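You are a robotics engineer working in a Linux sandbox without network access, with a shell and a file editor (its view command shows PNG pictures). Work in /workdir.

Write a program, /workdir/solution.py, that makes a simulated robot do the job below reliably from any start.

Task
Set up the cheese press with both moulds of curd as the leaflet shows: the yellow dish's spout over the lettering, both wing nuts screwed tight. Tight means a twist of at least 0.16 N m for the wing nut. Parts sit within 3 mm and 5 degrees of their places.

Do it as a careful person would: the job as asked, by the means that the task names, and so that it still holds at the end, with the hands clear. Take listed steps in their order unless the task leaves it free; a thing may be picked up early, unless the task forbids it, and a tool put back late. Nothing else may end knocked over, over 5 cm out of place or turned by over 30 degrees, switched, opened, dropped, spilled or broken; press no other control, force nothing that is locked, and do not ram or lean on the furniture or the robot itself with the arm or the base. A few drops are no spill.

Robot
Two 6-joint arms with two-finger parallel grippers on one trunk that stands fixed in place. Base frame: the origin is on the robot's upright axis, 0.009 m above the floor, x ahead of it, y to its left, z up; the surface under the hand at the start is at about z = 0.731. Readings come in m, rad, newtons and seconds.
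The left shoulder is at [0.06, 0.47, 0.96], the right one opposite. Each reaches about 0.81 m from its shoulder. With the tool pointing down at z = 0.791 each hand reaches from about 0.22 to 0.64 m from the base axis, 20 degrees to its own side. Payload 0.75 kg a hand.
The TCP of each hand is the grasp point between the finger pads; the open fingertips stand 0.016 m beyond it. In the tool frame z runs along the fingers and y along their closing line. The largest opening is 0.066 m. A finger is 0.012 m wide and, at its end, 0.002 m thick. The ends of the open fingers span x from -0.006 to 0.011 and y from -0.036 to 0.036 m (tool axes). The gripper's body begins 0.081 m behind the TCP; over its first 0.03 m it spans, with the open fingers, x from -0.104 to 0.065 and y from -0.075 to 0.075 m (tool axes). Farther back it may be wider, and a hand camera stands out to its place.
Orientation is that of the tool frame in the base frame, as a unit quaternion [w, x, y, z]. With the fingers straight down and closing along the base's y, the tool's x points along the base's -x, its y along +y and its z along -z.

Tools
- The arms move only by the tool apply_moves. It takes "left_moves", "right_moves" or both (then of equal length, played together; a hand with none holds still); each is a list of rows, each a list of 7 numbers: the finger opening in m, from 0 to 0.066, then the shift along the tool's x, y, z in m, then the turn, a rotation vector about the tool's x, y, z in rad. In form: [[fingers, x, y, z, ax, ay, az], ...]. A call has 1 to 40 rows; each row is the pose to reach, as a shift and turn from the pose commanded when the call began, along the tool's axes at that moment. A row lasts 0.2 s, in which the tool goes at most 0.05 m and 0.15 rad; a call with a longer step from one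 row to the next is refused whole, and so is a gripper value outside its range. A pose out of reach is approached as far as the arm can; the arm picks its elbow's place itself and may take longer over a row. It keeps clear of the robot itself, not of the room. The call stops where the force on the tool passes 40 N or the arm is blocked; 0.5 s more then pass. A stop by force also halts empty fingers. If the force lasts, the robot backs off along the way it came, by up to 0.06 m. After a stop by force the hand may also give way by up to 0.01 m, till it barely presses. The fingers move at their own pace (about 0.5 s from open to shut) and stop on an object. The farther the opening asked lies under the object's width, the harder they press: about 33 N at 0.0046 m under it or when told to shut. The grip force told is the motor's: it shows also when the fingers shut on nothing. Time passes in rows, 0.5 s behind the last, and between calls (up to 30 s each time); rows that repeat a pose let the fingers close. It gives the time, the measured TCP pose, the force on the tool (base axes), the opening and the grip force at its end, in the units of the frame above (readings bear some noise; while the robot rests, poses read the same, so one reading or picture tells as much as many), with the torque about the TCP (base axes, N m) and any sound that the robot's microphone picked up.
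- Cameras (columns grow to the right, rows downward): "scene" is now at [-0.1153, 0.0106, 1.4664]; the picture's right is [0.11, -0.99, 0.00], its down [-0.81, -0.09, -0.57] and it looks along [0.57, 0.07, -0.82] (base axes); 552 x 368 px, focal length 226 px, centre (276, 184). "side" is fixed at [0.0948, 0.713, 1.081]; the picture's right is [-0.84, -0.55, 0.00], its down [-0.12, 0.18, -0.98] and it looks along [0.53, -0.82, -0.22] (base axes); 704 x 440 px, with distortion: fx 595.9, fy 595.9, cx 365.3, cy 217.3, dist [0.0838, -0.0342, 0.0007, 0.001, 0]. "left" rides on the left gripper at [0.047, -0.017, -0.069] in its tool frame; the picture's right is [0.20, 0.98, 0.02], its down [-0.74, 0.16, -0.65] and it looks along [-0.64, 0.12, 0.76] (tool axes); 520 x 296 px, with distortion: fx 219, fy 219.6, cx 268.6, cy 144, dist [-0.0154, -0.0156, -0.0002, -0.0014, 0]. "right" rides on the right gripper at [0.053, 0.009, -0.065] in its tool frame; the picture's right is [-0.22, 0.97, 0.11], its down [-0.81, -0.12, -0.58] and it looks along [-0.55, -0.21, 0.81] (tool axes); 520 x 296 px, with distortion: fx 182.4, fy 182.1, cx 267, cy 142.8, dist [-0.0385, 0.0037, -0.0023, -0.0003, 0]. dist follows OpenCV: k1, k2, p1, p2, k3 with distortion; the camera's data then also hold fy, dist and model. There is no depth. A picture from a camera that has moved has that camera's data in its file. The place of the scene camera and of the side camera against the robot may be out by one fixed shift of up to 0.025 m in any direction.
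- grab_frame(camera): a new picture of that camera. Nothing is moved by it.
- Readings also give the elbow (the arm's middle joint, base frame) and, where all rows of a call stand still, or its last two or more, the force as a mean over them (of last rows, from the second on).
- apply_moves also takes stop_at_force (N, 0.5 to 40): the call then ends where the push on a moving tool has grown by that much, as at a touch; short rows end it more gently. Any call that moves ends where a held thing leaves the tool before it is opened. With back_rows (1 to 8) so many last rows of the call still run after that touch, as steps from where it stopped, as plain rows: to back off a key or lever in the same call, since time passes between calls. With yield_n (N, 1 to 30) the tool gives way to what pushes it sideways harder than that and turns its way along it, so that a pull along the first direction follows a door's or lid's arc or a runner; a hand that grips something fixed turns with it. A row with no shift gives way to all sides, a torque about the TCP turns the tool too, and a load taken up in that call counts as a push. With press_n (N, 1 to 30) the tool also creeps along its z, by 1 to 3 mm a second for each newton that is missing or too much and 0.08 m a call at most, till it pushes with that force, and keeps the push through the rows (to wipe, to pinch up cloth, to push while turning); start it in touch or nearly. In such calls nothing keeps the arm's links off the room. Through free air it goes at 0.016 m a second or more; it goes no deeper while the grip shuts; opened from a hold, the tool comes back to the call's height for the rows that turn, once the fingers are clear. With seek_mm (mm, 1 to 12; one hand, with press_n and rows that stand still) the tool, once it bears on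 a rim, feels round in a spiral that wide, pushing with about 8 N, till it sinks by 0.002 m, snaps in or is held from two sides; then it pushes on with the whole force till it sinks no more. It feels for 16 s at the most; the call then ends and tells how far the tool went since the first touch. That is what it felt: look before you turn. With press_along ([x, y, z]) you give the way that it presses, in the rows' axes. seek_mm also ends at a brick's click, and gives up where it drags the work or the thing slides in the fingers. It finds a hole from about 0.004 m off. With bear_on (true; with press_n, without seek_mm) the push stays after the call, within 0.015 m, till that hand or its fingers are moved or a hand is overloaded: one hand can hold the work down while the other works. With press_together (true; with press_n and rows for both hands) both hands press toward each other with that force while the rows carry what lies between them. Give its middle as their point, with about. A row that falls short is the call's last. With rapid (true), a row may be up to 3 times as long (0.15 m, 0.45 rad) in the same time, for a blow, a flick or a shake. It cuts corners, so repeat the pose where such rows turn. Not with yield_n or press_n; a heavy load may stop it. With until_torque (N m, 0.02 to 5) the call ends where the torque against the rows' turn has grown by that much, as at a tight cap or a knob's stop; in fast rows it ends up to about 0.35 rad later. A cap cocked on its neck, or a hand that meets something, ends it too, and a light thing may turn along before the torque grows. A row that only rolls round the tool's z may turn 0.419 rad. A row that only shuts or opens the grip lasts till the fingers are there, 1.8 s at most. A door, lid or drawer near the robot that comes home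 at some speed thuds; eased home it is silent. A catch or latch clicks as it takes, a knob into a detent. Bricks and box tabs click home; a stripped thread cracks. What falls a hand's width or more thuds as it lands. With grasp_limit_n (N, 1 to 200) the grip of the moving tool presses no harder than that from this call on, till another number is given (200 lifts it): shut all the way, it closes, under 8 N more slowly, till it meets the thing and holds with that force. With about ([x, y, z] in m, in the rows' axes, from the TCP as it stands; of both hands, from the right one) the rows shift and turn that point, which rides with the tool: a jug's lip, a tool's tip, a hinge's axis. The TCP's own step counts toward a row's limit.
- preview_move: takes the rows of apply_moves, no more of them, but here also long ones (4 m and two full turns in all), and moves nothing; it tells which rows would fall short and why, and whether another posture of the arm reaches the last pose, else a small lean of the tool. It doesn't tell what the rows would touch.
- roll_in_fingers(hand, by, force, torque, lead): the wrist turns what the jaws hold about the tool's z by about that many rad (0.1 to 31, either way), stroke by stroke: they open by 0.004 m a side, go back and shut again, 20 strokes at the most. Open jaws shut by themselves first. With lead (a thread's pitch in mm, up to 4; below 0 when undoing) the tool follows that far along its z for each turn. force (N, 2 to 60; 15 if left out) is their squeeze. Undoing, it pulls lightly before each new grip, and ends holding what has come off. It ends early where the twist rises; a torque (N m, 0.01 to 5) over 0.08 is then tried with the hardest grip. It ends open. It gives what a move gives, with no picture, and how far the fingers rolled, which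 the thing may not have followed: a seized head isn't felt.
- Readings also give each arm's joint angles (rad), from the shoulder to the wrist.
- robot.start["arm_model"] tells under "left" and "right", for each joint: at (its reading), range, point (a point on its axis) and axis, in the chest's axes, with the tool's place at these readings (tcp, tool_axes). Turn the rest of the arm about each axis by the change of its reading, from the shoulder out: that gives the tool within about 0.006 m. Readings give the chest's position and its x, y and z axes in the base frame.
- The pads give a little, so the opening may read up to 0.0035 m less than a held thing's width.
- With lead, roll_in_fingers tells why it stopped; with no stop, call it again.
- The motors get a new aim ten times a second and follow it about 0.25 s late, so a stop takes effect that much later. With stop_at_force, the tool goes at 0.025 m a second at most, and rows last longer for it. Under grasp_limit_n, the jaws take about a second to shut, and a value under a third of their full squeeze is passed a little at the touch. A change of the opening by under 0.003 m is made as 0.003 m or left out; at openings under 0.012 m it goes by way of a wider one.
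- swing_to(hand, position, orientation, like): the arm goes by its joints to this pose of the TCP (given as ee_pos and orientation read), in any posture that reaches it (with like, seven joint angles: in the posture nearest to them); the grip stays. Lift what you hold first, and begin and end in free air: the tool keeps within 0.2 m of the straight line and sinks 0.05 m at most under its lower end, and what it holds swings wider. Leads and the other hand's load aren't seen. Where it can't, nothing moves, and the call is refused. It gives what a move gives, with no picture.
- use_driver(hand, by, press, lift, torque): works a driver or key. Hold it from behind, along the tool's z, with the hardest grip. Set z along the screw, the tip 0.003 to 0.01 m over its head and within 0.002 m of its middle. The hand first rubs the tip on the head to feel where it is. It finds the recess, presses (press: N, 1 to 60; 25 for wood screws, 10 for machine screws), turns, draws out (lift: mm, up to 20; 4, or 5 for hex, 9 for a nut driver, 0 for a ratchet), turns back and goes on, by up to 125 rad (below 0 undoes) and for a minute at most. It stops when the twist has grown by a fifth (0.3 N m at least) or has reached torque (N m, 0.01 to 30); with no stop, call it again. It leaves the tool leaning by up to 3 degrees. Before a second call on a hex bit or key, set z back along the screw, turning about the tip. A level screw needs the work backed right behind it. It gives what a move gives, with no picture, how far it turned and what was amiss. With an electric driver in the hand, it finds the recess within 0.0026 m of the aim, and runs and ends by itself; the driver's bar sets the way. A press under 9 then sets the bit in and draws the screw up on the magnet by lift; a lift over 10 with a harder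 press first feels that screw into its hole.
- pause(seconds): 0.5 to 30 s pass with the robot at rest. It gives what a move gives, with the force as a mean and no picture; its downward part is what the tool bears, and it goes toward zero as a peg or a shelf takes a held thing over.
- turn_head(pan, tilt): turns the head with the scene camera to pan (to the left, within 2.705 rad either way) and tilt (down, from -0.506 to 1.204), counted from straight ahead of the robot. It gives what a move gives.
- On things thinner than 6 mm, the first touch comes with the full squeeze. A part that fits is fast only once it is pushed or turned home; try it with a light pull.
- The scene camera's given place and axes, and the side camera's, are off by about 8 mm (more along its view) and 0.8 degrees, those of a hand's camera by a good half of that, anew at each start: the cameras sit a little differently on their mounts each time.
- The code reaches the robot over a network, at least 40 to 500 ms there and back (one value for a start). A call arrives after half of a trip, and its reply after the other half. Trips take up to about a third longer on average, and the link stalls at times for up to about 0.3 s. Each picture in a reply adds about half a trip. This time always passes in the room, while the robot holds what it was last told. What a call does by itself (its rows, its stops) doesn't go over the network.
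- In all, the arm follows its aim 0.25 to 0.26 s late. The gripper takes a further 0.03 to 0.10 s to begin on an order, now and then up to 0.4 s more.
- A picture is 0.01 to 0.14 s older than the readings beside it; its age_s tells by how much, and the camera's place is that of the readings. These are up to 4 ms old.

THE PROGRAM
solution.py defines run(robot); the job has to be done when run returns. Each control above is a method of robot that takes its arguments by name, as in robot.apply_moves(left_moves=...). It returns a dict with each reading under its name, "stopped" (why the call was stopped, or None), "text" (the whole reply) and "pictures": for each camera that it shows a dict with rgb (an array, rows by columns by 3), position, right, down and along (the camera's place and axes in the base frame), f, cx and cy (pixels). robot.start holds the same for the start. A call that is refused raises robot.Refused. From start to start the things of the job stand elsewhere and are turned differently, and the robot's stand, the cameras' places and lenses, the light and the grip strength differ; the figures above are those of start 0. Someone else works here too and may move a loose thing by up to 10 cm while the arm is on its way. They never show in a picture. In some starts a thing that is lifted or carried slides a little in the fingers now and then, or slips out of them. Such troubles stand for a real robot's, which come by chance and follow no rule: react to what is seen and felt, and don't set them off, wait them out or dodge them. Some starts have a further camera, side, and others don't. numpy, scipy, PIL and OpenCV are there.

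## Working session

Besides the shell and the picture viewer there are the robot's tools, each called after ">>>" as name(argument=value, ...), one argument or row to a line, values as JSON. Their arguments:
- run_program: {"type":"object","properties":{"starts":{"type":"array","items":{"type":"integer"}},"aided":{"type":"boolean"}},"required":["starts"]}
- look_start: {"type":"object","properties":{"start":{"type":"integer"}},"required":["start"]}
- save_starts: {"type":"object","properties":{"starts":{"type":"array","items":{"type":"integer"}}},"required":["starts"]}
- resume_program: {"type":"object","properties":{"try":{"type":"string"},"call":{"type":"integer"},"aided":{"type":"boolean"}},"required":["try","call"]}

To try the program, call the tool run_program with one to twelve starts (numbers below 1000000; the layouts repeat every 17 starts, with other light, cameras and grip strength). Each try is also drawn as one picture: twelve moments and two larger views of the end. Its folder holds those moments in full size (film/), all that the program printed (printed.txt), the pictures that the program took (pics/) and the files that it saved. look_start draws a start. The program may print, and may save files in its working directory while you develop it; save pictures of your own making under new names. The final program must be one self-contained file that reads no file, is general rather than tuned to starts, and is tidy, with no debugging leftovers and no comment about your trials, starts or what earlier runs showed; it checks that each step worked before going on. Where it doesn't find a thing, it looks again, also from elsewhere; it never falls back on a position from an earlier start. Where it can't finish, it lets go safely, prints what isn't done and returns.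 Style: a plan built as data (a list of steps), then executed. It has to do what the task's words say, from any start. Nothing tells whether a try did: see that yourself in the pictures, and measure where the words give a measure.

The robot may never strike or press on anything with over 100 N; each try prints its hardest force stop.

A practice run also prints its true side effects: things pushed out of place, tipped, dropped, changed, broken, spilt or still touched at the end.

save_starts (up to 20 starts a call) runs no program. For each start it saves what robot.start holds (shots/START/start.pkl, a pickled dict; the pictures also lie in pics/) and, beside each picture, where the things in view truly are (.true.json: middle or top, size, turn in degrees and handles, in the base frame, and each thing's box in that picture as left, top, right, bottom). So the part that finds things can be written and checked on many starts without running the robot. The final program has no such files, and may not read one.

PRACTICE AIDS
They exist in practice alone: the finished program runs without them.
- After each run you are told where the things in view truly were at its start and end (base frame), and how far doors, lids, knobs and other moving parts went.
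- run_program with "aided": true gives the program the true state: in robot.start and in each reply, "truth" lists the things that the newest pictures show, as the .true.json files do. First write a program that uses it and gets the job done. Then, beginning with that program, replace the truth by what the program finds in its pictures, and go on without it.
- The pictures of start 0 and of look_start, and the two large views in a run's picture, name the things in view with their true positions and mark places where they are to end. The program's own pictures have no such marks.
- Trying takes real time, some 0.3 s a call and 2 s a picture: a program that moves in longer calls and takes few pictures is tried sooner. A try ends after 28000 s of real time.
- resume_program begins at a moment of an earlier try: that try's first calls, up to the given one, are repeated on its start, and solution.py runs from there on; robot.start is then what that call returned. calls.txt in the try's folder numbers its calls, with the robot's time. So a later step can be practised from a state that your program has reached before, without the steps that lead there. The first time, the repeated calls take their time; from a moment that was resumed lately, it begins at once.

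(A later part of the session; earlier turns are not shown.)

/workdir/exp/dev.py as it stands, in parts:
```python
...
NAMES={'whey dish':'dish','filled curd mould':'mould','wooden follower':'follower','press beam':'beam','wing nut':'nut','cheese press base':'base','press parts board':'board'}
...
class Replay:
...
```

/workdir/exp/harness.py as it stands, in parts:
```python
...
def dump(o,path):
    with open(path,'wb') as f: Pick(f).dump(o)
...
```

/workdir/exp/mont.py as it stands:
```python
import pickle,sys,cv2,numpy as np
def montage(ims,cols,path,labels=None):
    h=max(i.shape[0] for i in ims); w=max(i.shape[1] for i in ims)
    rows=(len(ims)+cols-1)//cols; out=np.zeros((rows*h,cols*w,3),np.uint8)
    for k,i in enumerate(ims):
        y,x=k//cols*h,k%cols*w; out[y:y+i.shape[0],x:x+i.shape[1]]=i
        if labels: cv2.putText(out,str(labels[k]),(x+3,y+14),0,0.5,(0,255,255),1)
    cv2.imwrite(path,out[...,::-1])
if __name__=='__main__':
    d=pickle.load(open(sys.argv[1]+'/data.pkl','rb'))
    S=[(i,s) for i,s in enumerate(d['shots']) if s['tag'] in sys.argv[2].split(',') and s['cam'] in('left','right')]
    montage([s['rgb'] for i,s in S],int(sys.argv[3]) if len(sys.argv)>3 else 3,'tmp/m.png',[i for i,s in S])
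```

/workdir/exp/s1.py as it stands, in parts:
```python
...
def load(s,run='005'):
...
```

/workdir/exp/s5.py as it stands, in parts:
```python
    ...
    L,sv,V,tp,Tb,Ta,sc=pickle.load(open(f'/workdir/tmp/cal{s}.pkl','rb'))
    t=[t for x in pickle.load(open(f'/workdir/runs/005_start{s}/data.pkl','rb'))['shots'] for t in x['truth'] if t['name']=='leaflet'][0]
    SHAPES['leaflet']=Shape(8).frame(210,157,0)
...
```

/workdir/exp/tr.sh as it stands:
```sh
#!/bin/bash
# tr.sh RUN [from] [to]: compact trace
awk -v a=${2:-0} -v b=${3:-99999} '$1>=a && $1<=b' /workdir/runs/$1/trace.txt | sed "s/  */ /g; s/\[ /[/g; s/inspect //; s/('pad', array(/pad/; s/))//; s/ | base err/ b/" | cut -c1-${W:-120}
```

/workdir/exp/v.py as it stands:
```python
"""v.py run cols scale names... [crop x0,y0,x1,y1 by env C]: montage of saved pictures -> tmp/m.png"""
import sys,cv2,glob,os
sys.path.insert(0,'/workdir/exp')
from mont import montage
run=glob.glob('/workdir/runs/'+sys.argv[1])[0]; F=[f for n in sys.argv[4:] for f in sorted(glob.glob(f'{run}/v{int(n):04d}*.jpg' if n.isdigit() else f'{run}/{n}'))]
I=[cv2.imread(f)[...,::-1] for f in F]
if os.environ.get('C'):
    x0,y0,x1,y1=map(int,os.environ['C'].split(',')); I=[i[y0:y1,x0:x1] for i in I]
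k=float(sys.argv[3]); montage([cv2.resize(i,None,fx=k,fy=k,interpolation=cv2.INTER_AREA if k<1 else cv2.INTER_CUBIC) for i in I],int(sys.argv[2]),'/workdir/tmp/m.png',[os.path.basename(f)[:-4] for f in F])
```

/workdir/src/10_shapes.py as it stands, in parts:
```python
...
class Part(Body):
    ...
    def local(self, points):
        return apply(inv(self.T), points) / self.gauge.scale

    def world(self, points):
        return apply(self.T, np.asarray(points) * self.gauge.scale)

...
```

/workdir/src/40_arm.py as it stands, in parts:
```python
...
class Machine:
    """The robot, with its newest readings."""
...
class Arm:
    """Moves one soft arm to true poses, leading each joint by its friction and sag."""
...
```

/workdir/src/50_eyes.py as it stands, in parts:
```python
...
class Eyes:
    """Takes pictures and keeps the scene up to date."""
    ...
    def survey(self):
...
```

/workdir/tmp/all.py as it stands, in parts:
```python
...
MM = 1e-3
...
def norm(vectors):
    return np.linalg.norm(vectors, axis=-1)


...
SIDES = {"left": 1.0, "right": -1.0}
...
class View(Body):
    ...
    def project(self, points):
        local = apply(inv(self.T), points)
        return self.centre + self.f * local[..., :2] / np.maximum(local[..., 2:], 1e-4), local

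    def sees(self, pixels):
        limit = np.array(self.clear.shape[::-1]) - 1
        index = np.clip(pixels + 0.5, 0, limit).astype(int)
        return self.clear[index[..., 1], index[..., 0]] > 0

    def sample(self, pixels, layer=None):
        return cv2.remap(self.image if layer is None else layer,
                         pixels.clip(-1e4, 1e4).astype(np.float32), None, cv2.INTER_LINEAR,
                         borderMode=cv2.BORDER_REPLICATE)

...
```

```bash
cd /workdir
cat exp/s8.py exp/worlds.py; ls runs | tr '\n' ' '; ls tmp | head -40 | tr '\n' ' '; ls shots | tr '\n' ' '; du -sh runs; df -h . | tail -1
```

```text
from dev import *
for s in sys.argv[1:]:
    t0=time.time(); R=Replay(s); m=Machine(R); e=Eyes(m,[Arm(m,h) for h in SIDES]); e.survey(); W=e.scene
    tp=truth_parts([t for n in sorted(R.tape)[:R.n] for t in R.tape[n].get('truth',[])])
    A=np.array([p.spot(*MID[p.kind]) for p in W.parts]); B=np.array([min((t.t['centre'] for t in tp if t.kind==p.kind),key=lambda c:norm(c-a)) for p,a in zip(W.parts,A)])
    Q=Rotation.align_vectors(B-B.mean(0),A-A.mean(0))[0]; E=Q.apply(A-A.mean(0))-(B-B.mean(0))
    print(s,round(time.time()-t0),len(W.parts),' '.join(f'{p.kind[:2]}{norm(e)*1e3:.1f}/{tilt(p.T)/DEG:.0f}' for p,e in zip(W.parts,E)),flush=True)
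from dev import *
import dev
class FakeArm(Arm):
    def __init__(s,h,L=None): s.side=h; s.linkage=L or Linkage(h); s.opening=OPEN; s.q0=station(s,*PARK)
    def stance(s): return Stance(s.linkage,s.q0,s.linkage.read_pose(s.q0),s.opening)
def surveyed(s):
    if s in(3,6,7,8,11,12,13,14):
        e=restore(f'014_start{s}',56); return e.scene,[FakeArm(a.side,a.linkage) for a in e.arms]
    W,L=pickle.load(open(f'/workdir/tmp/w{s}.pkl','rb')); return W,[FakeArm(h,L[h]) for h in SIDES]
def seat(W,kind,side):
    x,z={'dish':(0,DECK),'mould':(RING_X,DECK+3),'follower':(RING_X,DECK+51),'beam':(0,132.4),'nut':(STUD_X,STUD_TOP-7)}[kind]
    return [pose(W.base.T[:3,:3]@rz(a*DEG),W.base.spot(side*x,0,z)) for a in (range(0,180,15) if kind=='nut' else [0])]
002_start0 003_start13 003_start6 004_start2 005_start0 005_start1 005_start10 005_start15 005_start16 005_start2 005_start4 005_start5 005_start9 006_start0 007_start0 008_start0 009_start0 010_start2 011_start2 012_start2 013_start2 014_start11 014_start12 014_start13 014_start14 014_start3 014_start6 014_start7 014_start8 015_start0 015_start10 015_start13 015_start9 016_start10 016_start14 017_start0 017_start10 017_start13 017_start9 018_start0 018_start10 018_start13 018_start9 019_start0 020_start0 021_start0 022_start0 023_start0 024_start0 a.png a.txt all.py b.png b.txt cal0.pkl cal1.pkl cal10.pkl cal15.pkl cal16.pkl cal2.pkl cal4.pkl cal5.pkl cal9.pkl close10.pkl close14.pkl dim.pkl fing.pkl m.png m0.png m1.png m2.png poses.pkl resume.txt s0.png s1.png s10.png s15.png s16.png s2.png s4.png s5.png s9.png w0.pkl w1.pkl w10.pkl w15.pkl w16.pkl w2.pkl w4.pkl 0 1 10 11 12 13 14 15 16 2 3 4 5 6 7 8 9 1.2G	runs
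/dev/vda        252G  3.3G   78G   4% /
```

```bash
cd /workdir && cat > exp/s9.py <<'EOF'
"""survey offline, keep views + scene -> tmp/svN.pkl"""
from dev import *
import dev
RUN={s:(f'014_start{s}' if s in(3,6,7,8,11,12,13,14) else f'005_start{s}') for s in range(17)}
RUN.update({0:'018_start0',9:'018_start9',10:'018_start10',13:'018_start13'})
for s in map(int,sys.argv[1:]):
    try:
        R=Replay(RUN[s]); m=Machine(R); e=Eyes(m,[Arm(m,h) for h in SIDES]); V=[]
        old=Eyes.tour; e.tour=lambda a:(V.extend(old(e,a)),V[-8:])[1]
        e.survey(); b=e.scene.base; I=[]
        X,Y=np.meshgrid(np.arange(-130,130,1.),np.arange(70,-70,-1.))
        P=b.world(np.dstack([X,Y,0*X+33.8])*MM)
        V.sort(key=lambda v:-v.sees(v.project(P)[0]).mean()/norm(v.at-b.at))
        for v in V[:5]:
            px=v.project(P)[0]; I.append((v.sample(px)*v.sees(px)[...,None]).astype(np.uint8))
        cv2.imwrite(f'/workdir/tmp/let{s}.png',np.hstack(I)[...,::-1])
        for v in V: v.__dict__.pop('field',None)
        pickle.dump((V,e.scene),open(f'/workdir/tmp/sv{s}.pkl','wb'))
    except Exception as ex: print(s,repr(ex))
EOF
cd exp; export OMP_NUM_THREADS=1 OPENBLAS_NUM_THREADS=1; (python s9.py 0 3 6 7 8 & python s9.py 9 10 11 12 13 14; wait); python -c "
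import cv2,numpy as np,glob
cv2.imwrite('/workdir/tmp/m.png',np.vstack([cv2.imread(f'/workdir/tmp/let{s}.png') for s in (0,3,9,12)]))"
```

```text
(no output)
```

View /workdir/tmp/m.png

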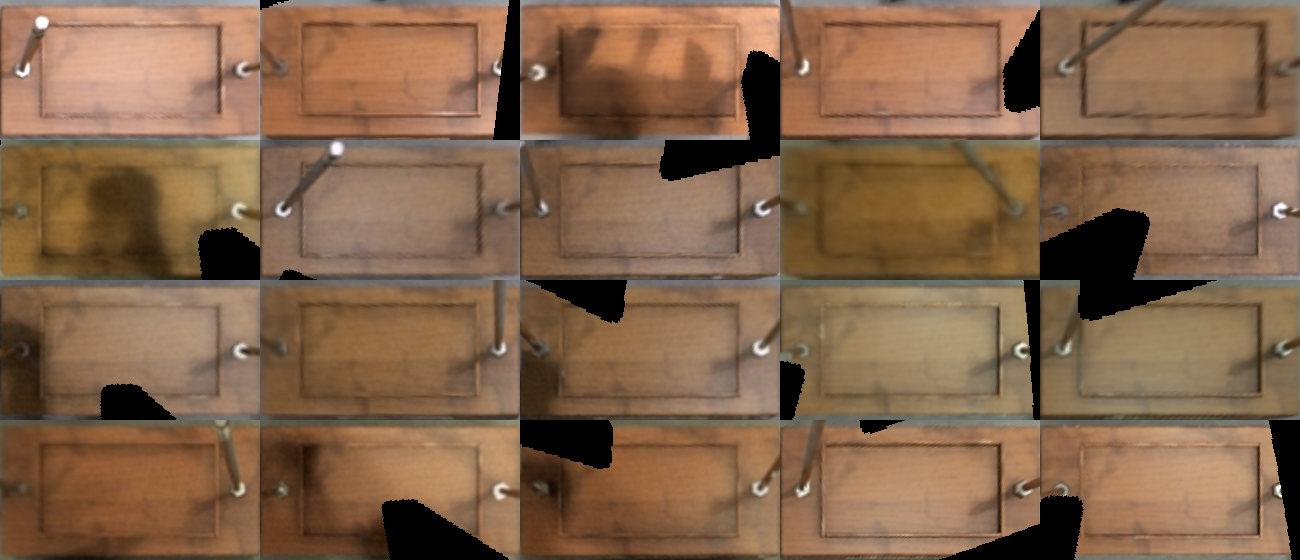

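```bash
cd /workdir/exp && cat > s10.py <<'EOF'
from dev import *
rows=[]
for s in (0,3,6,7,8,9,10,11,12,13,14):
    V,W=pickle.load(open(f'/workdir/tmp/sv{s}.pkl','rb')); b=W.base; I=[]
    X,Z=np.meshgrid(np.arange(-130,130,1.),np.arange(38,-2,-1.))
    for sg,k in ((-1,4),(1,1)):
        P=b.world(np.dstack([X,0*X+sg*64.4,Z])*MM)
        q=lambda v:v.sees(v.project(P)[0]).mean()*(sg*b.local(v.at)[1]-.0644)/norm(v.at-P.mean((0,1)))**2
        V.sort(key=lambda v:-q(v))
        for v in V[:k]:
            px=v.project(P)[0]; I.append((v.sample(px)*v.sees(px)[...,None]*(q(v)>0)).astype(np.uint8))
    rows.append(np.hstack(I))
cv2.imwrite('/workdir/tmp/m.png',np.vstack(rows)[...,::-1])
EOF
python s10.py
```

```text
(no output)
```

View /workdir/tmp/m.png

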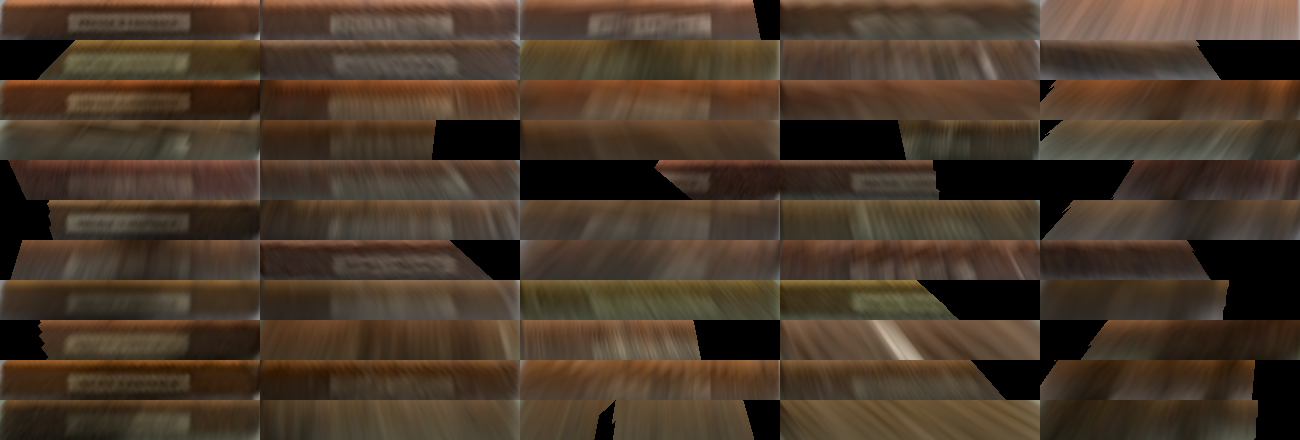

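```bash
cd /workdir/exp && cat > s10.py <<'EOF'
from dev import *
for s in (0,3,6,7,8,9,10,11,12,13,14):
    V,W=pickle.load(open(f'/workdir/tmp/sv{s}.pkl','rb')); b=W.base
    out=[]
    for x in (np.arange(5,55,2.),np.arange(70,80,.4)):
        tot=wt=0
        for v,sg in product(V,(-1,1)):
            px=v.project(b.world(np.array([[(sg*a,-64.4,z) for a in xs for z in (11,15,20)] for xs in (x,np.arange(80,105,1.))])*MM))[0]
            w=v.sees(px).all()*(b.local(v.at)[1]<-.07)*norm(px[0,2]-px[0,0])**2
            c=v.sample(px).mean(1)+6; tot+=w*np.log(c[0]/c[1]); wt+=w
        out.append(tot/wt)
    print(s,*out,round(wt,1))
EOF
python s10.py
```

```text
0 [0.25 0.39 0.47] [0.03 0.02 0.01] 128.6
3 [0.23 0.33 0.39] [0.02 0.02 0.03] 76.8
6 [0.28 0.44 0.52] [0.   0.01 0.  ] 57.0
7 [0.04 0.09 0.11] [-0.01 -0.02 -0.02] 36.7
8 [0.25 0.35 0.36] [0.05 0.07 0.06] 119.0
9 [0.26 0.35 0.41] [-0.01 -0.01 -0.01] 60.5
10 [0.21 0.32 0.31] [-0.01 -0.   -0.01] 68.2
11 [0.24 0.35 0.43] [-0.02 -0.02 -0.01] 84.4
12 [0.34 0.43 0.45] [-0.03 -0.02 -0.03] 36.2
13 [0.17 0.28 0.36] [-0.01 -0.01 -0.02] 58.9
14 [0.16 0.23 0.26] [0.02 0.01 0.03] 44.2
```

>>> save_starts(
  starts=[17,18,19,20,21,22,23,24,25,26,27,28,29,30,31,32,33,34,35,36],
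)

```text
shots/17: start.pkl, pics/000_scene.true.json, pics/000_right.true.json, pics/000_left.true.json, pics/000_side.true.json
shots/18: start.pkl, pics/000_scene.true.json, pics/000_right.true.json, pics/000_left.true.json, pics/000_side.true.json
shots/19: start.pkl, pics/000_scene.true.json, pics/000_right.true.json, pics/000_left.true.json, pics/000_side.true.json
shots/20: start.pkl, pics/000_scene.true.json, pics/000_right.true.json, pics/000_left.true.json, pics/000_side.true.json
shots/21: start.pkl, pics/000_scene.true.json, pics/000_right.true.json, pics/000_left.true.json, pics/000_side.true.json
shots/22: start.pkl, pics/000_scene.true.json, pics/000_right.true.json, pics/000_left.true.json, pics/000_side.true.json
shots/23: start.pkl, pics/000_scene.true.json, pics/000_right.true.json, pics/000_left.true.json, pics/000_side.true.json
shots/24: start.pkl, pics/000_scene.true.json, pics/000_right.true.json, pics/000_left.true.json, pics/000_side.true.json
shots/25: start.pkl, pics/000_scene.true.json, pics/000_right.true.json, pics/000_left.true.json, pics/000_side.true.json
shots/26: start.pkl, pics/000_scene.true.json, pics/000_right.true.json, pics/000_left.true.json, pics/000_side.true.json
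shots/27: start.pkl, pics/000_scene.true.json, pics/000_right.true.json, pics/000_left.true.json, pics/000_side.true.json
shots/28: start.pkl, pics/000_scene.true.json, pics/000_right.true.json, pics/000_left.true.json, pics/000_side.true.json
shots/29: start.pkl, pics/000_scene.true.json, pics/000_right.true.json, pics/000_left.true.json, pics/000_side.true.json
shots/30: start.pkl, pics/000_scene.true.json, pics/000_right.true.json, pics/000_left.true.json, pics/000_side.true.json
shots/31: start.pkl, pics/000_scene.true.json, pics/000_right.true.json, pics/000_left.true.json, pics/000_side.true.json
shots/32: start.pkl, pics/000_scene.true.json, pics/000_right.true.json, pics/000_left.true.json, pics/000_side.true.json
shots/33: start.pkl, pics/000_scene.true.json, pics/000_right.true.json, pics/000_left.true.json, pics/000_side.true.json
shots/34: start.pkl, pics/000_scene.true.json, pics/000_right.true.json, pics/000_left.true.json, pics/000_side.true.json
shots/35: start.pkl, pics/000_scene.true.json, pics/000_right.true.json, pics/000_left.true.json, pics/000_side.true.json
shots/36: start.pkl, pics/000_scene.true.json, pics/000_right.true.json, pics/000_left.true.json, pics/000_side.true.json
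```

```bash
cd /workdir/exp && cat > s11.py <<'EOF'
import json,glob,numpy as np
from dev import NAMES
def load(s):
    out=[]
    for f in sorted(glob.glob(f'/workdir/shots/{s}/pics/*scene.true.json')):
        J=json.load(open(f)); J=J if isinstance(J,list) else J.get('things',J)
        out+=[t for t in J if t['name'] in NAMES]
    return out
for s in range(17,37):
    A,B=load(s),load(s%17); d=[]
    for t in A:
        c=[u for u in B if u['name']==t['name']]
        if c:
            u=min(c,key=lambda u:np.linalg.norm(np.subtract(u['centre'],t['centre']))); d.append('%s%d/%d%s'%(NAMES[t['name']][:2],1e3*np.linalg.norm(np.subtract(u['centre'],t['centre'])[:2]),(t['yaw']-u['yaw']+180)%360-180,'T%d'%t['tilt'] if t['tilt']>2 else ''))
    b=[t for t in A if 'base' in t['name']]
    print(s,b[0]['centre'][:2] if b else '',b[0]['yaw'] if b else '',*d)
EOF
python s11.py
```

```text
17 [0.559, -0.155] -90.0 di0/0T7 mo0/0 fo0/0 mo0/0 fo0/0 be0/0 nu0/0 nu0/0 ba0/0 bo0/0
18 [0.481, -0.084] -90.0 di0/0 mo0/0 fo0/0T21 mo0/0 fo0/0T20 be0/0 nu0/0 nu0/0 ba0/0 bo0/0
19 [0.493, -0.21] -97.0 di0/0 mo0/0 fo0/0 mo0/0T22 fo0/0 be0/0 nu0/0 nu0/0 ba0/0 bo0/0
20 [0.483, 0.023] -84.0 di0/0 mo0/0 fo0/0 mo0/0 fo0/0 be0/0 nu0/0 nu0/0 ba0/0 bo0/0
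21 [0.501, -0.146] -95.0 di0/0 mo0/0T14 fo0/0 mo0/0 fo0/0 be0/0 nu0/0 nu0/0 ba0/0 bo0/0
22 [0.509, -0.098] -90.0 di0/0 mo1/0 fo0/0 mo0/0 fo0/0 be0/0 nu0/0 nu0/0 ba0/0 bo0/0
23 [0.512, -0.085] -90.0 di0/0 mo0/0 fo0/0 mo0/0 fo0/0 be0/0 nu0/0 nu0/1 ba0/0 bo0/0
24 [0.508, 0.007] -91.0 di0/0 mo0/0 fo0/0 mo0/0 fo0/0 be0/0 nu0/0 nu0/0 ba0/0 bo0/0
25 [0.506, -0.074] -91.0 di0/0 mo0/0 fo0/0 mo0/0 fo0/0 be0/0 nu0/0 nu0/0 ba0/0 bo0/0
26 [0.497, -0.062] -86.0 di0/0T7 mo0/0 fo0/0 mo0/0 fo0/0 be0/0 nu0/0 nu0/0 ba0/0 bo0/0
27 [0.484, 0.029] -83.0 di0/0 mo0/0 fo0/0 mo0/0T23 fo0/0 be0/0 nu0/0 nu0/0 ba0/0 bo0/0
28 [0.495, -0.159] -94.0 di0/0 mo0/0 fo0/0 mo0/0 fo0/0 be0/0 nu0/0 nu0/0 ba0/0 bo0/0
29 [0.48, -0.054] -90.0 di0/0 mo0/0 fo0/0 mo0/0 fo0/0 be0/0 nu0/0 nu0/0 ba0/0
30 [0.507, -0.134] -92.0 di0/0T7 mo0/0 fo0/0 mo0/0 fo0/0 be0/0 nu0/0 nu0/0 ba0/0 bo0/0
31 [0.488, -0.158] -89.0 di0/0 mo0/0 fo0/0 mo0/0 fo0/0 be0/0 nu0/0 nu0/0 ba0/0 bo0/0
32 [0.498, 0.002] -91.0 di0/0 mo0/0 fo0/0 mo0/0 fo0/0T25 be0/0 nu0/0 nu0/0 ba0/0 bo0/0
33 [0.499, -0.073] -87.0 di0/0 mo0/0T17 fo0/0 mo0/0T15 fo0/0 be0/0 nu0/0 nu0/0 ba0/0 bo0/0
34 [0.559, -0.155] -90.0 di0/0T7 mo0/0 fo0/0 mo0/0 fo0/0 be0/0 nu0/0 nu0/0 ba0/0 bo0/0
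35 [0.481, -0.084] -90.0 di0/0 mo1/0 fo0/0T21 mo0/0 fo0/0T20 be0/0 nu0/0 nu0/0 ba0/0 bo0/0
36 [0.493, -0.21] -97.0 di0/0 mo0/0 fo0/0 mo0/0T22 fo0/0 be0/0 nu0/0 nu0/0 ba0/0 bo0/0
```

```bash
cd /workdir && wc -l src/*.py && grep -n "pictures" src/40_arm.py && git status 2>/dev/null | head -2; cp -r src tmp/src_bak1; python exp/v.py 018_start10 2 0.7 185
```

```text
  218 src/00_geometry.py
  228 src/10_shapes.py
  295 src/20_vision.py
  232 src/30_scene.py
  139 src/40_arm.py
  236 src/45_planning.py
  121 src/50_eyes.py
  182 src/60_handling.py
  103 src/65_screwing.py
 1754 total
8:        self.pictures = {}    # those taken since the last move
16:        self.pictures = {**self.pictures, **reply["pictures"]} if control == "grab_frame" else {}
20:        if camera not in self.pictures:
22:        return self.pictures[camera]
```

View /workdir/tmp/m.png

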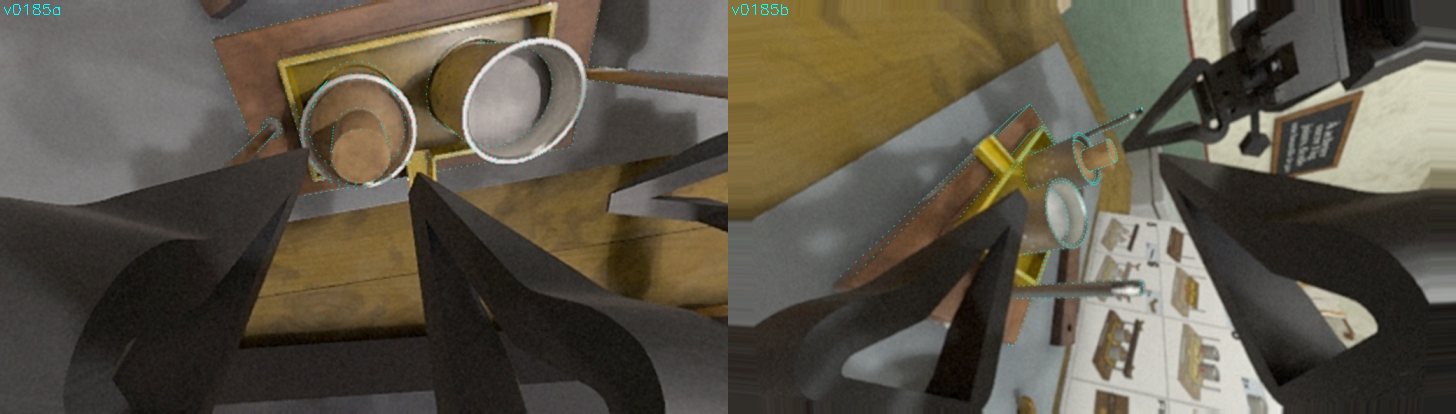

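>>> run_program(
  starts=[18,19,23,26],
  aided=true,
)

```text
start 18: the program ran to its end; ended at 3011 s after 925 calls; force stops 0; side effects: none; picture: runs/026_start18/film.png
truly, at the start (base frame, m): whey dish middle [0.443, 0.151, 0.757], turned 159.0 degrees; filled curd mould middle [0.4, -0.263, 0.78], turned 143.0 degrees; wooden follower middle [0.354, -0.031, 0.765], turned -84.0 degrees; filled curd mould middle [0.451, -0.475, 0.78], turned -6.0 degrees; wooden follower middle [0.687, 0.246, 0.765], turned -74.0 degrees; press beam middle [0.599, -0.167, 0.755], turned 76.0 degrees; wing nut middle [0.528, -0.309, 0.757], turned 167.0 degrees; wing nut middle [0.653, -0.374, 0.757], turned -33.0 degrees; cheese press base middle [0.481, -0.084, 0.831], turned -90.0 degrees; press parts board middle [0.52, -0.084, 0.743], turned -90.0 degrees; oak tile frame middle [0.336, -0.084, 0.653], turned -90.0 degrees; leaflet middle [0.791, -0.098, 0.866], turned -87.0 degrees
truly, at the end (base frame, m): whey dish middle [0.463, -0.077, 0.792], turned -93.0 degrees; filled curd mould middle [0.479, -0.035, 0.819], turned 78.0 degrees; wooden follower middle [0.475, -0.119, 0.859], turned 53.0 degrees; filled curd mould middle [0.475, -0.119, 0.819], turned -5.0 degrees; wooden follower middle [0.479, -0.035, 0.859], turned -85.0 degrees; press beam middle [0.477, -0.078, 0.893], turned 87.0 degrees; wing nut middle [0.481, 0.029, 0.922], turned -139.0 degrees; wing nut middle [0.653, -0.374, 0.757], turned -33.0 degrees
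Could not put the dish on the base, spout over the lettering: the fingers missed the dish.
Could not put a wing nut on the left stud: the nut sits too awkwardly in the fingers.
Could not put a wing nut on the right stud: cannot find a nut.
Could not put a wing nut on the right stud: cannot find a nut.
Could not put a wing nut on the right stud: cannot find a nut.
Could not put a wing nut on the right stud: cannot find a nut.
Could not put a wing nut on the right stud: cannot find a nut.
Could not put a wing nut on the right stud: cannot find a nut.
undone ['put a wing nut on the right stud']

start 19: the program ran to its end; ended at 341 s after 144 calls; force stops 0; side effects: none; picture: runs/026_start19/film.png
truly, at the start (base frame, m): whey dish middle [0.521, 0.155, 0.758], turned -55.0 degrees; filled curd mould middle [0.69, 0.063, 0.78], turned 107.0 degrees; wooden follower middle [0.41, -0.018, 0.77], turned -100.0 degrees; filled curd mould middle [0.333, -0.543, 0.776], turned -87.0 degrees; wooden follower middle [0.399, -0.435, 0.77], turned -21.0 degrees; press beam middle [0.658, -0.172, 0.756], turned -98.0 degrees; wing nut middle [0.499, -0.43, 0.758], turned 151.0 degrees; wing nut middle [0.578, -0.618, 0.758], turned -38.0 degrees; cheese press base middle [0.493, -0.21, 0.829], turned -97.0 degrees; press parts board middle [0.531, -0.214, 0.745], turned -97.0 degrees; tile parts board middle [0.386, -0.198, 0.644], turned -97.0 degrees
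truly, at the end (base frame, m): whey dish middle [0.479, -0.208, 0.791], turned -97.0 degrees; filled curd mould middle [0.69, 0.063, 0.78], turned 107.0 degrees; wooden follower middle [0.41, -0.018, 0.77], turned -100.0 degrees; filled curd mould middle [0.333, -0.543, 0.776], turned -87.0 degrees; wooden follower middle [0.399, -0.435, 0.77], turned -21.0 degrees; press beam middle [0.658, -0.172, 0.756], turned -98.0 degrees; wing nut middle [0.499, -0.43, 0.758], turned 151.0 degrees; wing nut middle [0.578, -0.618, 0.758], turned -38.0 degrees
Could not stand the left mould in the dish: no arm can get at the mould.
Could not stand the left mould in the dish: no arm can get at the mould.
Could not stand the left mould in the dish: no arm can get at the mould.
Could not stand the left mould in the dish: no arm can get at the mould.
Could not stand the left mould in the dish: no arm can get at the mould.
Could not stand the left mould in the dish: no arm can get at the mould.
undone ['stand the left mould in the dish']

start 23: the program ran to its end; ended at 154 s after 80 calls; force stops 0; side effects: none; picture: runs/026_start23/film.png
truly, at the start (base frame, m): whey dish middle [0.446, 0.293, 0.763], turned -67.0 degrees; filled curd mould middle [0.467, -0.259, 0.785], turned 34.0 degrees; wooden follower middle [0.437, 0.079, 0.775], turned -167.0 degrees; filled curd mould middle [0.482, -0.488, 0.785], turned 145.0 degrees; wooden follower middle [0.649, 0.253, 0.775], turned -148.0 degrees; press beam middle [0.658, -0.099, 0.761], turned 87.0 degrees; wing nut middle [0.61, -0.302, 0.763], turned 16.0 degrees; wing nut middle [0.544, -0.374, 0.763], turned -34.0 degrees; cheese press base middle [0.512, -0.085, 0.834], turned -90.0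 degrees; press parts board middle [0.55, -0.085, 0.75], turned -90.0 degrees
truly, at the end (base frame, m): whey dish middle [0.446, 0.292, 0.763], turned -65.0 degrees; filled curd mould middle [0.467, -0.259, 0.785], turned 34.0 degrees; wooden follower middle [0.437, 0.079, 0.775], turned -167.0 degrees; filled curd mould middle [0.482, -0.488, 0.785], turned 145.0 degrees; wooden follower middle [0.649, 0.253, 0.775], turned -148.0 degrees; press beam middle [0.658, -0.099, 0.761], turned 87.0 degrees; wing nut middle [0.61, -0.302, 0.763], turned 16.0 degrees; wing nut middle [0.544, -0.374, 0.763], turned -34.0 degrees
Could not put the dish on the base, spout over the lettering: the left arm was stopped: stopped in row 7 (left hand): the held thing left the tool; the commanded pose is now the measured one.
Could not put the dish on the base, spout over the lettering: no arm can get at the dish.
Could not put the dish on the base, spout over the lettering: no arm can get at the dish.
Could not put the dish on the base, spout over the lettering: no arm can get at the dish.
Could not put the dish on the base, spout over the lettering: no arm can get at the dish.
Could not put the dish on the base, spout over the lettering: no arm can get at the dish.
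undone ['put the dish on the base, spout over the lettering']

start 26: the program ran to its end; ended at 173 s after 82 calls; force stops 0; side effects: none; picture: runs/026_start26/film.png
truly, at the start (base frame, m): whey dish middle [0.345, 0.186, 0.753], turned -127.0 degrees; filled curd mould middle [0.516, 0.172, 0.779], turned 75.0 degrees; wooden follower middle [0.416, -0.23, 0.769], turned 20.0 degrees; filled curd mould middle [0.651, 0.194, 0.779], turned 6.0 degrees; wooden follower middle [0.501, -0.429, 0.769], turned -30.0 degrees; press beam middle [0.66, -0.064, 0.754], turned 96.0 degrees; wing nut middle [0.639, -0.267, 0.756], turned -67.0 degrees; wing nut middle [0.629, -0.463, 0.756], turned 153.0 degrees; cheese press base middle [0.497, -0.062, 0.829], turned -86.0 degrees; press parts board middle [0.536, -0.059, 0.743], turned -86.0 degrees
truly, at the end (base frame, m): whey dish middle [0.322, 0.175, 0.752], turned -135.0 degrees; filled curd mould middle [0.516, 0.172, 0.779], turned 75.0 degrees; wooden follower middle [0.416, -0.23, 0.769], turned 20.0 degrees; filled curd mould middle [0.651, 0.194, 0.779], turned 6.0 degrees; wooden follower middle [0.501, -0.429, 0.769], turned -30.0 degrees; press beam middle [0.66, -0.064, 0.754], turned 96.0 degrees; wing nut middle [0.639, -0.267, 0.756], turned -67.0 degrees; wing nut middle [0.629, -0.463, 0.756], turned 153.0 degrees
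Could not put the dish on the base, spout over the lettering: the left arm was stopped: stopped in row 4 (left hand): the held thing left the tool; the commanded pose is now the measured one.
Could not put the dish on the base, spout over the lettering: no arm can get at the dish.
Could not put the dish on the base, spout over the lettering: no arm can get at the dish.
Could not put the dish on the base, spout over the lettering: no arm can get at the dish.
Could not put the dish on the base, spout over the lettering: no arm can get at the dish.
Could not put the dish on the base, spout over the lettering: no arm can get at the dish.
undone ['put the dish on the base, spout over the lettering']
```

```bash
cd /workdir; for s in 23 26; do echo == $s; W=200 exp/tr.sh 026_start$s | head -14; sed -n '/^6[0-9] /p' runs/026_start$s/log.txt | cut -c1-175 | tail -3; done; echo == 18; W=200 exp/tr.sh 026_start18 | head -14; W=220 exp/tr.sh 026_start18 | grep -E "####|SETB|LOST|SEARCH|transfer" | head -36
```

```text
== 23
0 #### find the press and its parts clock 0.0 cpu 0 real 0
56 lettering 0.55
56 #### put the dish on the base, spout over the lettering clock 67.8 cpu 42 real 114
57 == transfer dish left pad [0. 38.1 13.1] lean 7 cant 0 cost 8.0 [340. -0. 740.1]
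60 locate dish 0.82 err [-0.2 5.5 -0. ] tilt 0.8/0 w 16.0 
62 locate dish 0.84 err [-0.5 6. -0.5] tilt 1.2/0 w 16.0 
67 SETBACK Stopped('the left arm was stopped: stopped in row 7 (left hand): the held thing left the tool; the commanded pose is now the measured one') ['fit:1765', 'pick:1675', 'rise:1162', 'follow:11
68 LOST dish [457.5 304.8 788.6]
70 #### put the dish on the base, spout over the lettering clock 118.9 cpu 45 real 152
78 SEARCH dish [(array([457.9, 304.6, 772.7]), 179, 0.82)] [([0.446, 0.292, 0.763], -65.0, 0)]
78 SETBACK Setback('no arm can get at the dish') ['fit:1764', 'transfer:1312']
78 #### put the dish on the base, spout over the lettering clock 145.3 cpu 50 real 177
80 SETBACK Setback('no arm can get at the dish') ['fit:1764', 'transfer:1312']
80 #### put the dish on the base, spout over the lettering clock 153.3 cpu 50 real 183
67 apply_moves left {'left_moves': 7} 114.2 stopped in row 7 (left hand): the held thing left the tool; the commanded pose is now the measured one [0.4919, 0.3212, 0.8154] [-1
68 apply_moves left {'left_moves': 2} 115.3 None [0.493, 0.3205, 0.8173] [-2.5, 0.9, -4.3] [-0.02, -0.25, 0.08] 0.0 25.7 []
69 apply_moves left {'left_moves': 2} 116.9 None [0.4933, 0.3204, 0.8173] [-0.4, -0.1, -4.1] [0.06, -0.1, -0.04] 0.014 0.1 []
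== 26
0 #### find the press and its parts clock 0.0 cpu 0 real 0
56 lettering 0.43
56 #### put the dish on the base, spout over the lettering clock 75.2 cpu 46 real 128
57 == transfer dish left pad [29.2 -39.5 13.6] lean 33 cant 5 cost 6.8 
60 locate dish 0.88 err [-0. 0.3 -0.4] tilt 6.7/7 w 16.3 
62 locate dish 0.83 err [-0.5 0.2 -0.5] tilt 6.9/7 w 16.3 
66 locate dish 0.74 err [-0.4 -2.5 -1. ] tilt 6.6/5 w 3.4 pad[27.3, -42.2, 16. ]
67 SETBACK Stopped('the left arm was stopped: stopped in row 4 (left hand): the held thing left the tool; the commanded pose is now the measured one') ['fit:1767', 'insert:1731', 'carry:1703', 'go:162
68 LOST dish [355.8 169.8 879.1]
70 #### put the dish on the base, spout over the lettering clock 129.9 cpu 47 real 170
80 SEARCH dish [(array([330.3, 164.1, 762.7]), 175, 0.83)] [([0.322, 0.175, 0.752], -135.0, 5)]
80 SETBACK Setback('no arm can get at the dish') ['fit:1764', 'transfer:1312']
80 #### put the dish on the base, spout over the lettering clock 163.6 cpu 52 real 198
82 SETBACK Setback('no arm can get at the dish') ['fit:1764', 'transfer:1312']
67 apply_moves left {'left_moves': 26} 125.3 stopped in row 4 (left hand): the held thing left the tool; the commanded pose is now the measured one [0.309, 0.1774, 0.9048] [-2
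68 apply_moves left {'left_moves': 2} 126.5 None [0.309, 0.1765, 0.9053] [-0.5, -0.4, -4.0] [0.03, -0.24, 0.11] 0.0 23.8 []
69 apply_moves left {'left_moves': 2} 127.7 None [0.3096, 0.1754, 0.906] [2.7, -1.1, -2.5] [0.09, 0.19, -0.18] 0.0139 0.1 []
== 18
0 #### find the press and its parts clock 0.0 cpu 0 real 0
56 lettering 0.40
56 #### put the dish on the base, spout over the lettering clock 84.8 cpu 44 real 131
95 SEARCH nut [] [([0.528, -0.309, 0.757], 167.0, 0), ([0.653, -0.374, 0.757], -33.0, 0)]
95 SEARCH nut [] [([0.528, -0.309, 0.757], 167.0, 0), ([0.653, -0.374, 0.757], -33.0, 0)]
95 == transfer dish left pad [-82.3 0. 13.9] lean 45 cant 0 cost 11.6 
98 locate dish 0.85 err [4.5 2.9 2.6] tilt 0.3/0 w 16.4 
102 locate dish 0.85 err [4.1 2.3 2.2] tilt 0.7/0 w 16.4 
104 SETBACK Setback('the fingers missed the dish') ['fit:1765', 'pick:1673']
106 #### put the dish on the base, spout over the lettering clock 277.1 cpu 70 real 286
147 SEARCH nut [] [([0.528, -0.309, 0.757], 167.0, 0), ([0.653, -0.374, 0.757], -33.0, 0)]
147 SEARCH nut [] [([0.528, -0.309, 0.757], 167.0, 0), ([0.653, -0.374, 0.757], -33.0, 0)]
147 == transfer dish left pad [-82.3 0. 13.9] lean 45 cant -1 cost 12.1 
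150 locate dish 0.85 err [5.5 3. 3. ] tilt 0.6/0 w 15.8 
0 #### find the press and its parts clock 0.0 cpu 0 real 0
56 #### put the dish on the base, spout over the lettering clock 84.8 cpu 44 real 131
95 SEARCH nut [] [([0.528, -0.309, 0.757], 167.0, 0), ([0.653, -0.374, 0.757], -33.0, 0)]
95 SEARCH nut [] [([0.528, -0.309, 0.757], 167.0, 0), ([0.653, -0.374, 0.757], -33.0, 0)]
95 == transfer dish left pad [-82.3 0. 13.9] lean 45 cant 0 cost 11.6 
104 SETBACK Setback('the fingers missed the dish') ['fit:1765', 'pick:1673']
106 #### put the dish on the base, spout over the lettering clock 277.1 cpu 70 real 286
147 SEARCH nut [] [([0.528, -0.309, 0.757], 167.0, 0), ([0.653, -0.374, 0.757], -33.0, 0)]
147 SEARCH nut [] [([0.528, -0.309, 0.757], 167.0, 0), ([0.653, -0.374, 0.757], -33.0, 0)]
147 == transfer dish left pad [-82.3 0. 13.9] lean 45 cant -1 cost 12.1 
201 #### stand the left mould in the dish clock 538.6 cpu 100 real 537
244 SEARCH nut [] [([0.528, -0.309, 0.757], 167.0, 0), ([0.653, -0.374, 0.757], -33.0, 0)]
244 SEARCH nut [] [([0.528, -0.309, 0.757], 167.0, 0), ([0.653, -0.374, 0.757], -33.0, 0)]
244 == transfer mould right pad [0. 0. 52.6] lean 14 cant 0 cost 0.4 
271 #### stand the right mould in the dish clock 762.5 cpu 129 real 743
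311 SEARCH nut [] [([0.528, -0.309, 0.757], 167.0, 0), ([0.653, -0.374, 0.757], -33.0, 0)]
311 SEARCH nut [] [([0.528, -0.309, 0.757], 167.0, 0), ([0.653, -0.374, 0.757], -33.0, 0)]
311 == transfer mould right pad [0. 0. 52.6] lean 0 cant 0 cost 0.0 
338 #### put a follower on the left curd clock 969.6 cpu 156 real 924
380 SEARCH nut [(array([535.6, -306. , 748.6]), 6, 0.4)] [([0.528, -0.309, 0.757], 167.0, 0), ([0.653, -0.374, 0.757], -33.0, 0)]
380 SEARCH nut [] [([0.528, -0.309, 0.757], 167.0, 0), ([0.653, -0.374, 0.757], -33.0, 0)]
380 == transfer follower left pad [0. 0. 32.7] lean 33 cant -4 cost 4.2 
407 #### put a follower on the right curd clock 1207.4 cpu 185 real 1097
450 SEARCH nut [] [([0.528, -0.309, 0.757], 167.0, 0), ([0.653, -0.374, 0.757], -33.0, 0)]
450 == transfer follower right pad [0. 0. 32.7] lean 11 cant -0 cost 0.5 
480 #### lower the beam over the studs clock 1434.2 cpu 201 real 1268
522 SEARCH nut [] [([0.528, -0.309, 0.757], 167.0, 0), ([0.653, -0.374, 0.757], -33.0, 0)]
522 == transfer beam right pad [0. 0. 8.9] lean 22 cant 0 cost 3.9 
550 #### put a wing nut on the left stud clock 1657.7 cpu 221 real 1437
592 SEARCH nut [] [([0.528, -0.309, 0.757], 167.0, 0), ([0.653, -0.374, 0.757], -33.0, 0)]
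592 == transfer nut right pad [0. 0. 5.5] lean 6 cant 5 cost 5.9 [290. -40. 734.8]
603 SETBACK Setback('the nut sits too awkwardly in the fingers') ['fit:1771', 'set_down:1713', 'carry:1701']
610 #### put a wing nut on the left stud clock 1862.6 cpu 239 real 1580
653 SEARCH nut [] [([0.328, -0.204, 0.745], 159.0, 0), ([0.653, -0.374, 0.757], -33.0, 0)]
653 == transfer nut right pad [0. 0. 7.] lean 30 cant -0 cost 1.4 
678 #### put a wing nut on the right stud clock 2079.2 cpu 259 real 1748
```

```bash
cd /workdir && W=200 exp/tr.sh 026_start18 592 680 | grep -v "####" | head -22; python exp/v.py 026_start18 2 0.65 102 595 598 656; ls runs/026_start18 | grep -E "v0(59|60|65)" | tr '\n' ' '; grep -E "^10[3-5] " runs/026_start18/log.txt | cut -c1-170
```

```text
592 SEARCH nut [] [([0.528, -0.309, 0.757], 167.0, 0), ([0.653, -0.374, 0.757], -33.0, 0)]
592 == transfer nut right pad [0. 0. 5.5] lean 6 cant 5 cost 5.9 [290. -40. 734.8]
594 locate nut 0.72 err [9.9 1.3 3.6] tilt 5.2/0 w 31.8 
597 locate nut 0.7 err [9.5 1.7 3.3] tilt 4.9/0 w 31.8 
603 locate nut 0.71 err [11.1 1.8 4.5] tilt 1.6/0 w 18.8 pad[1.1, -0.4, 3.4]
603 SETBACK Setback('the nut sits too awkwardly in the fingers') ['fit:1771', 'set_down:1713', 'carry:1701']
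607 locate nut 0.52 err [10.2 2.9 6.6] tilt 0.6/2 w 18.8 pad[1.6, -0.5, 2.4]
653 SEARCH nut [] [([0.328, -0.204, 0.745], 159.0, 0), ([0.653, -0.374, 0.757], -33.0, 0)]
653 == transfer nut right pad [0. 0. 7.] lean 30 cant -0 cost 1.4 
655 locate nut 0.69 err [3.7 9.9 6.9] tilt 0.2/0 w 32.0 
657 locate nut 0.59 err [3.1 10.9 6.3] tilt 0.2/0 w 32.0 
661 locate nut 0.63 err [3.6 10.2 4.4] tilt 1.4/0 w 17.2 pad[0.1, 0.5, 8.2]
663 locate nut 0.56 err [4.5 1.4 6.3] tilt 0.7/1 w 17.2 pad[0.7, 0.4, 8.5]
668 nut 0.64 [-108.5 2.3 189. ] -45.0 err [6.4 2.9 4.1] tilt 1.3/2 b [7.8 2.5 3. ]
671 nut 0.64 [-106.6 1.3 178.6] -44.9 err [6.4 3.4 4.1] tilt 0.8/1 b [7.5 2.4 3.6]
674 nut 0.65 [-108.1 -0.3 167.5] -41.8 err [7.3 2.6 4. ] tilt 3.2/0 b [8.1 2.8 3.5]
678 nut 0.62 [-107.8 -0.7 167.8] -45.7 err [7.4 3.2 4.2] tilt 0.4/0 b [8.8 3.2 3.2]
v0594.jpg v0597.jpg v0603.jpg v0607.jpg v0655.jpg v0657.jpg 103 apply_moves left {'left_moves': 4} 272.0 None [0.512, 0.1162, 0.7557] [-12.4, 5.8, 5.6] [0.07, 0.13, -0.14] 0.0164 0.4 []
104 apply_moves left {'left_moves': 2} 273.4 None [0.5118, 0.1158, 0.7557] [1.3, -0.8, 0.0] [-0.03, 0.09, -0.02] 0.012 29.7 []
105 apply_moves left {'left_moves': 2} 274.7 None [0.5117, 0.1157, 0.756] [4.7, -2.8, 0.4] [0.11, 0.03, -0.07] 0.026 0.0 []
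```

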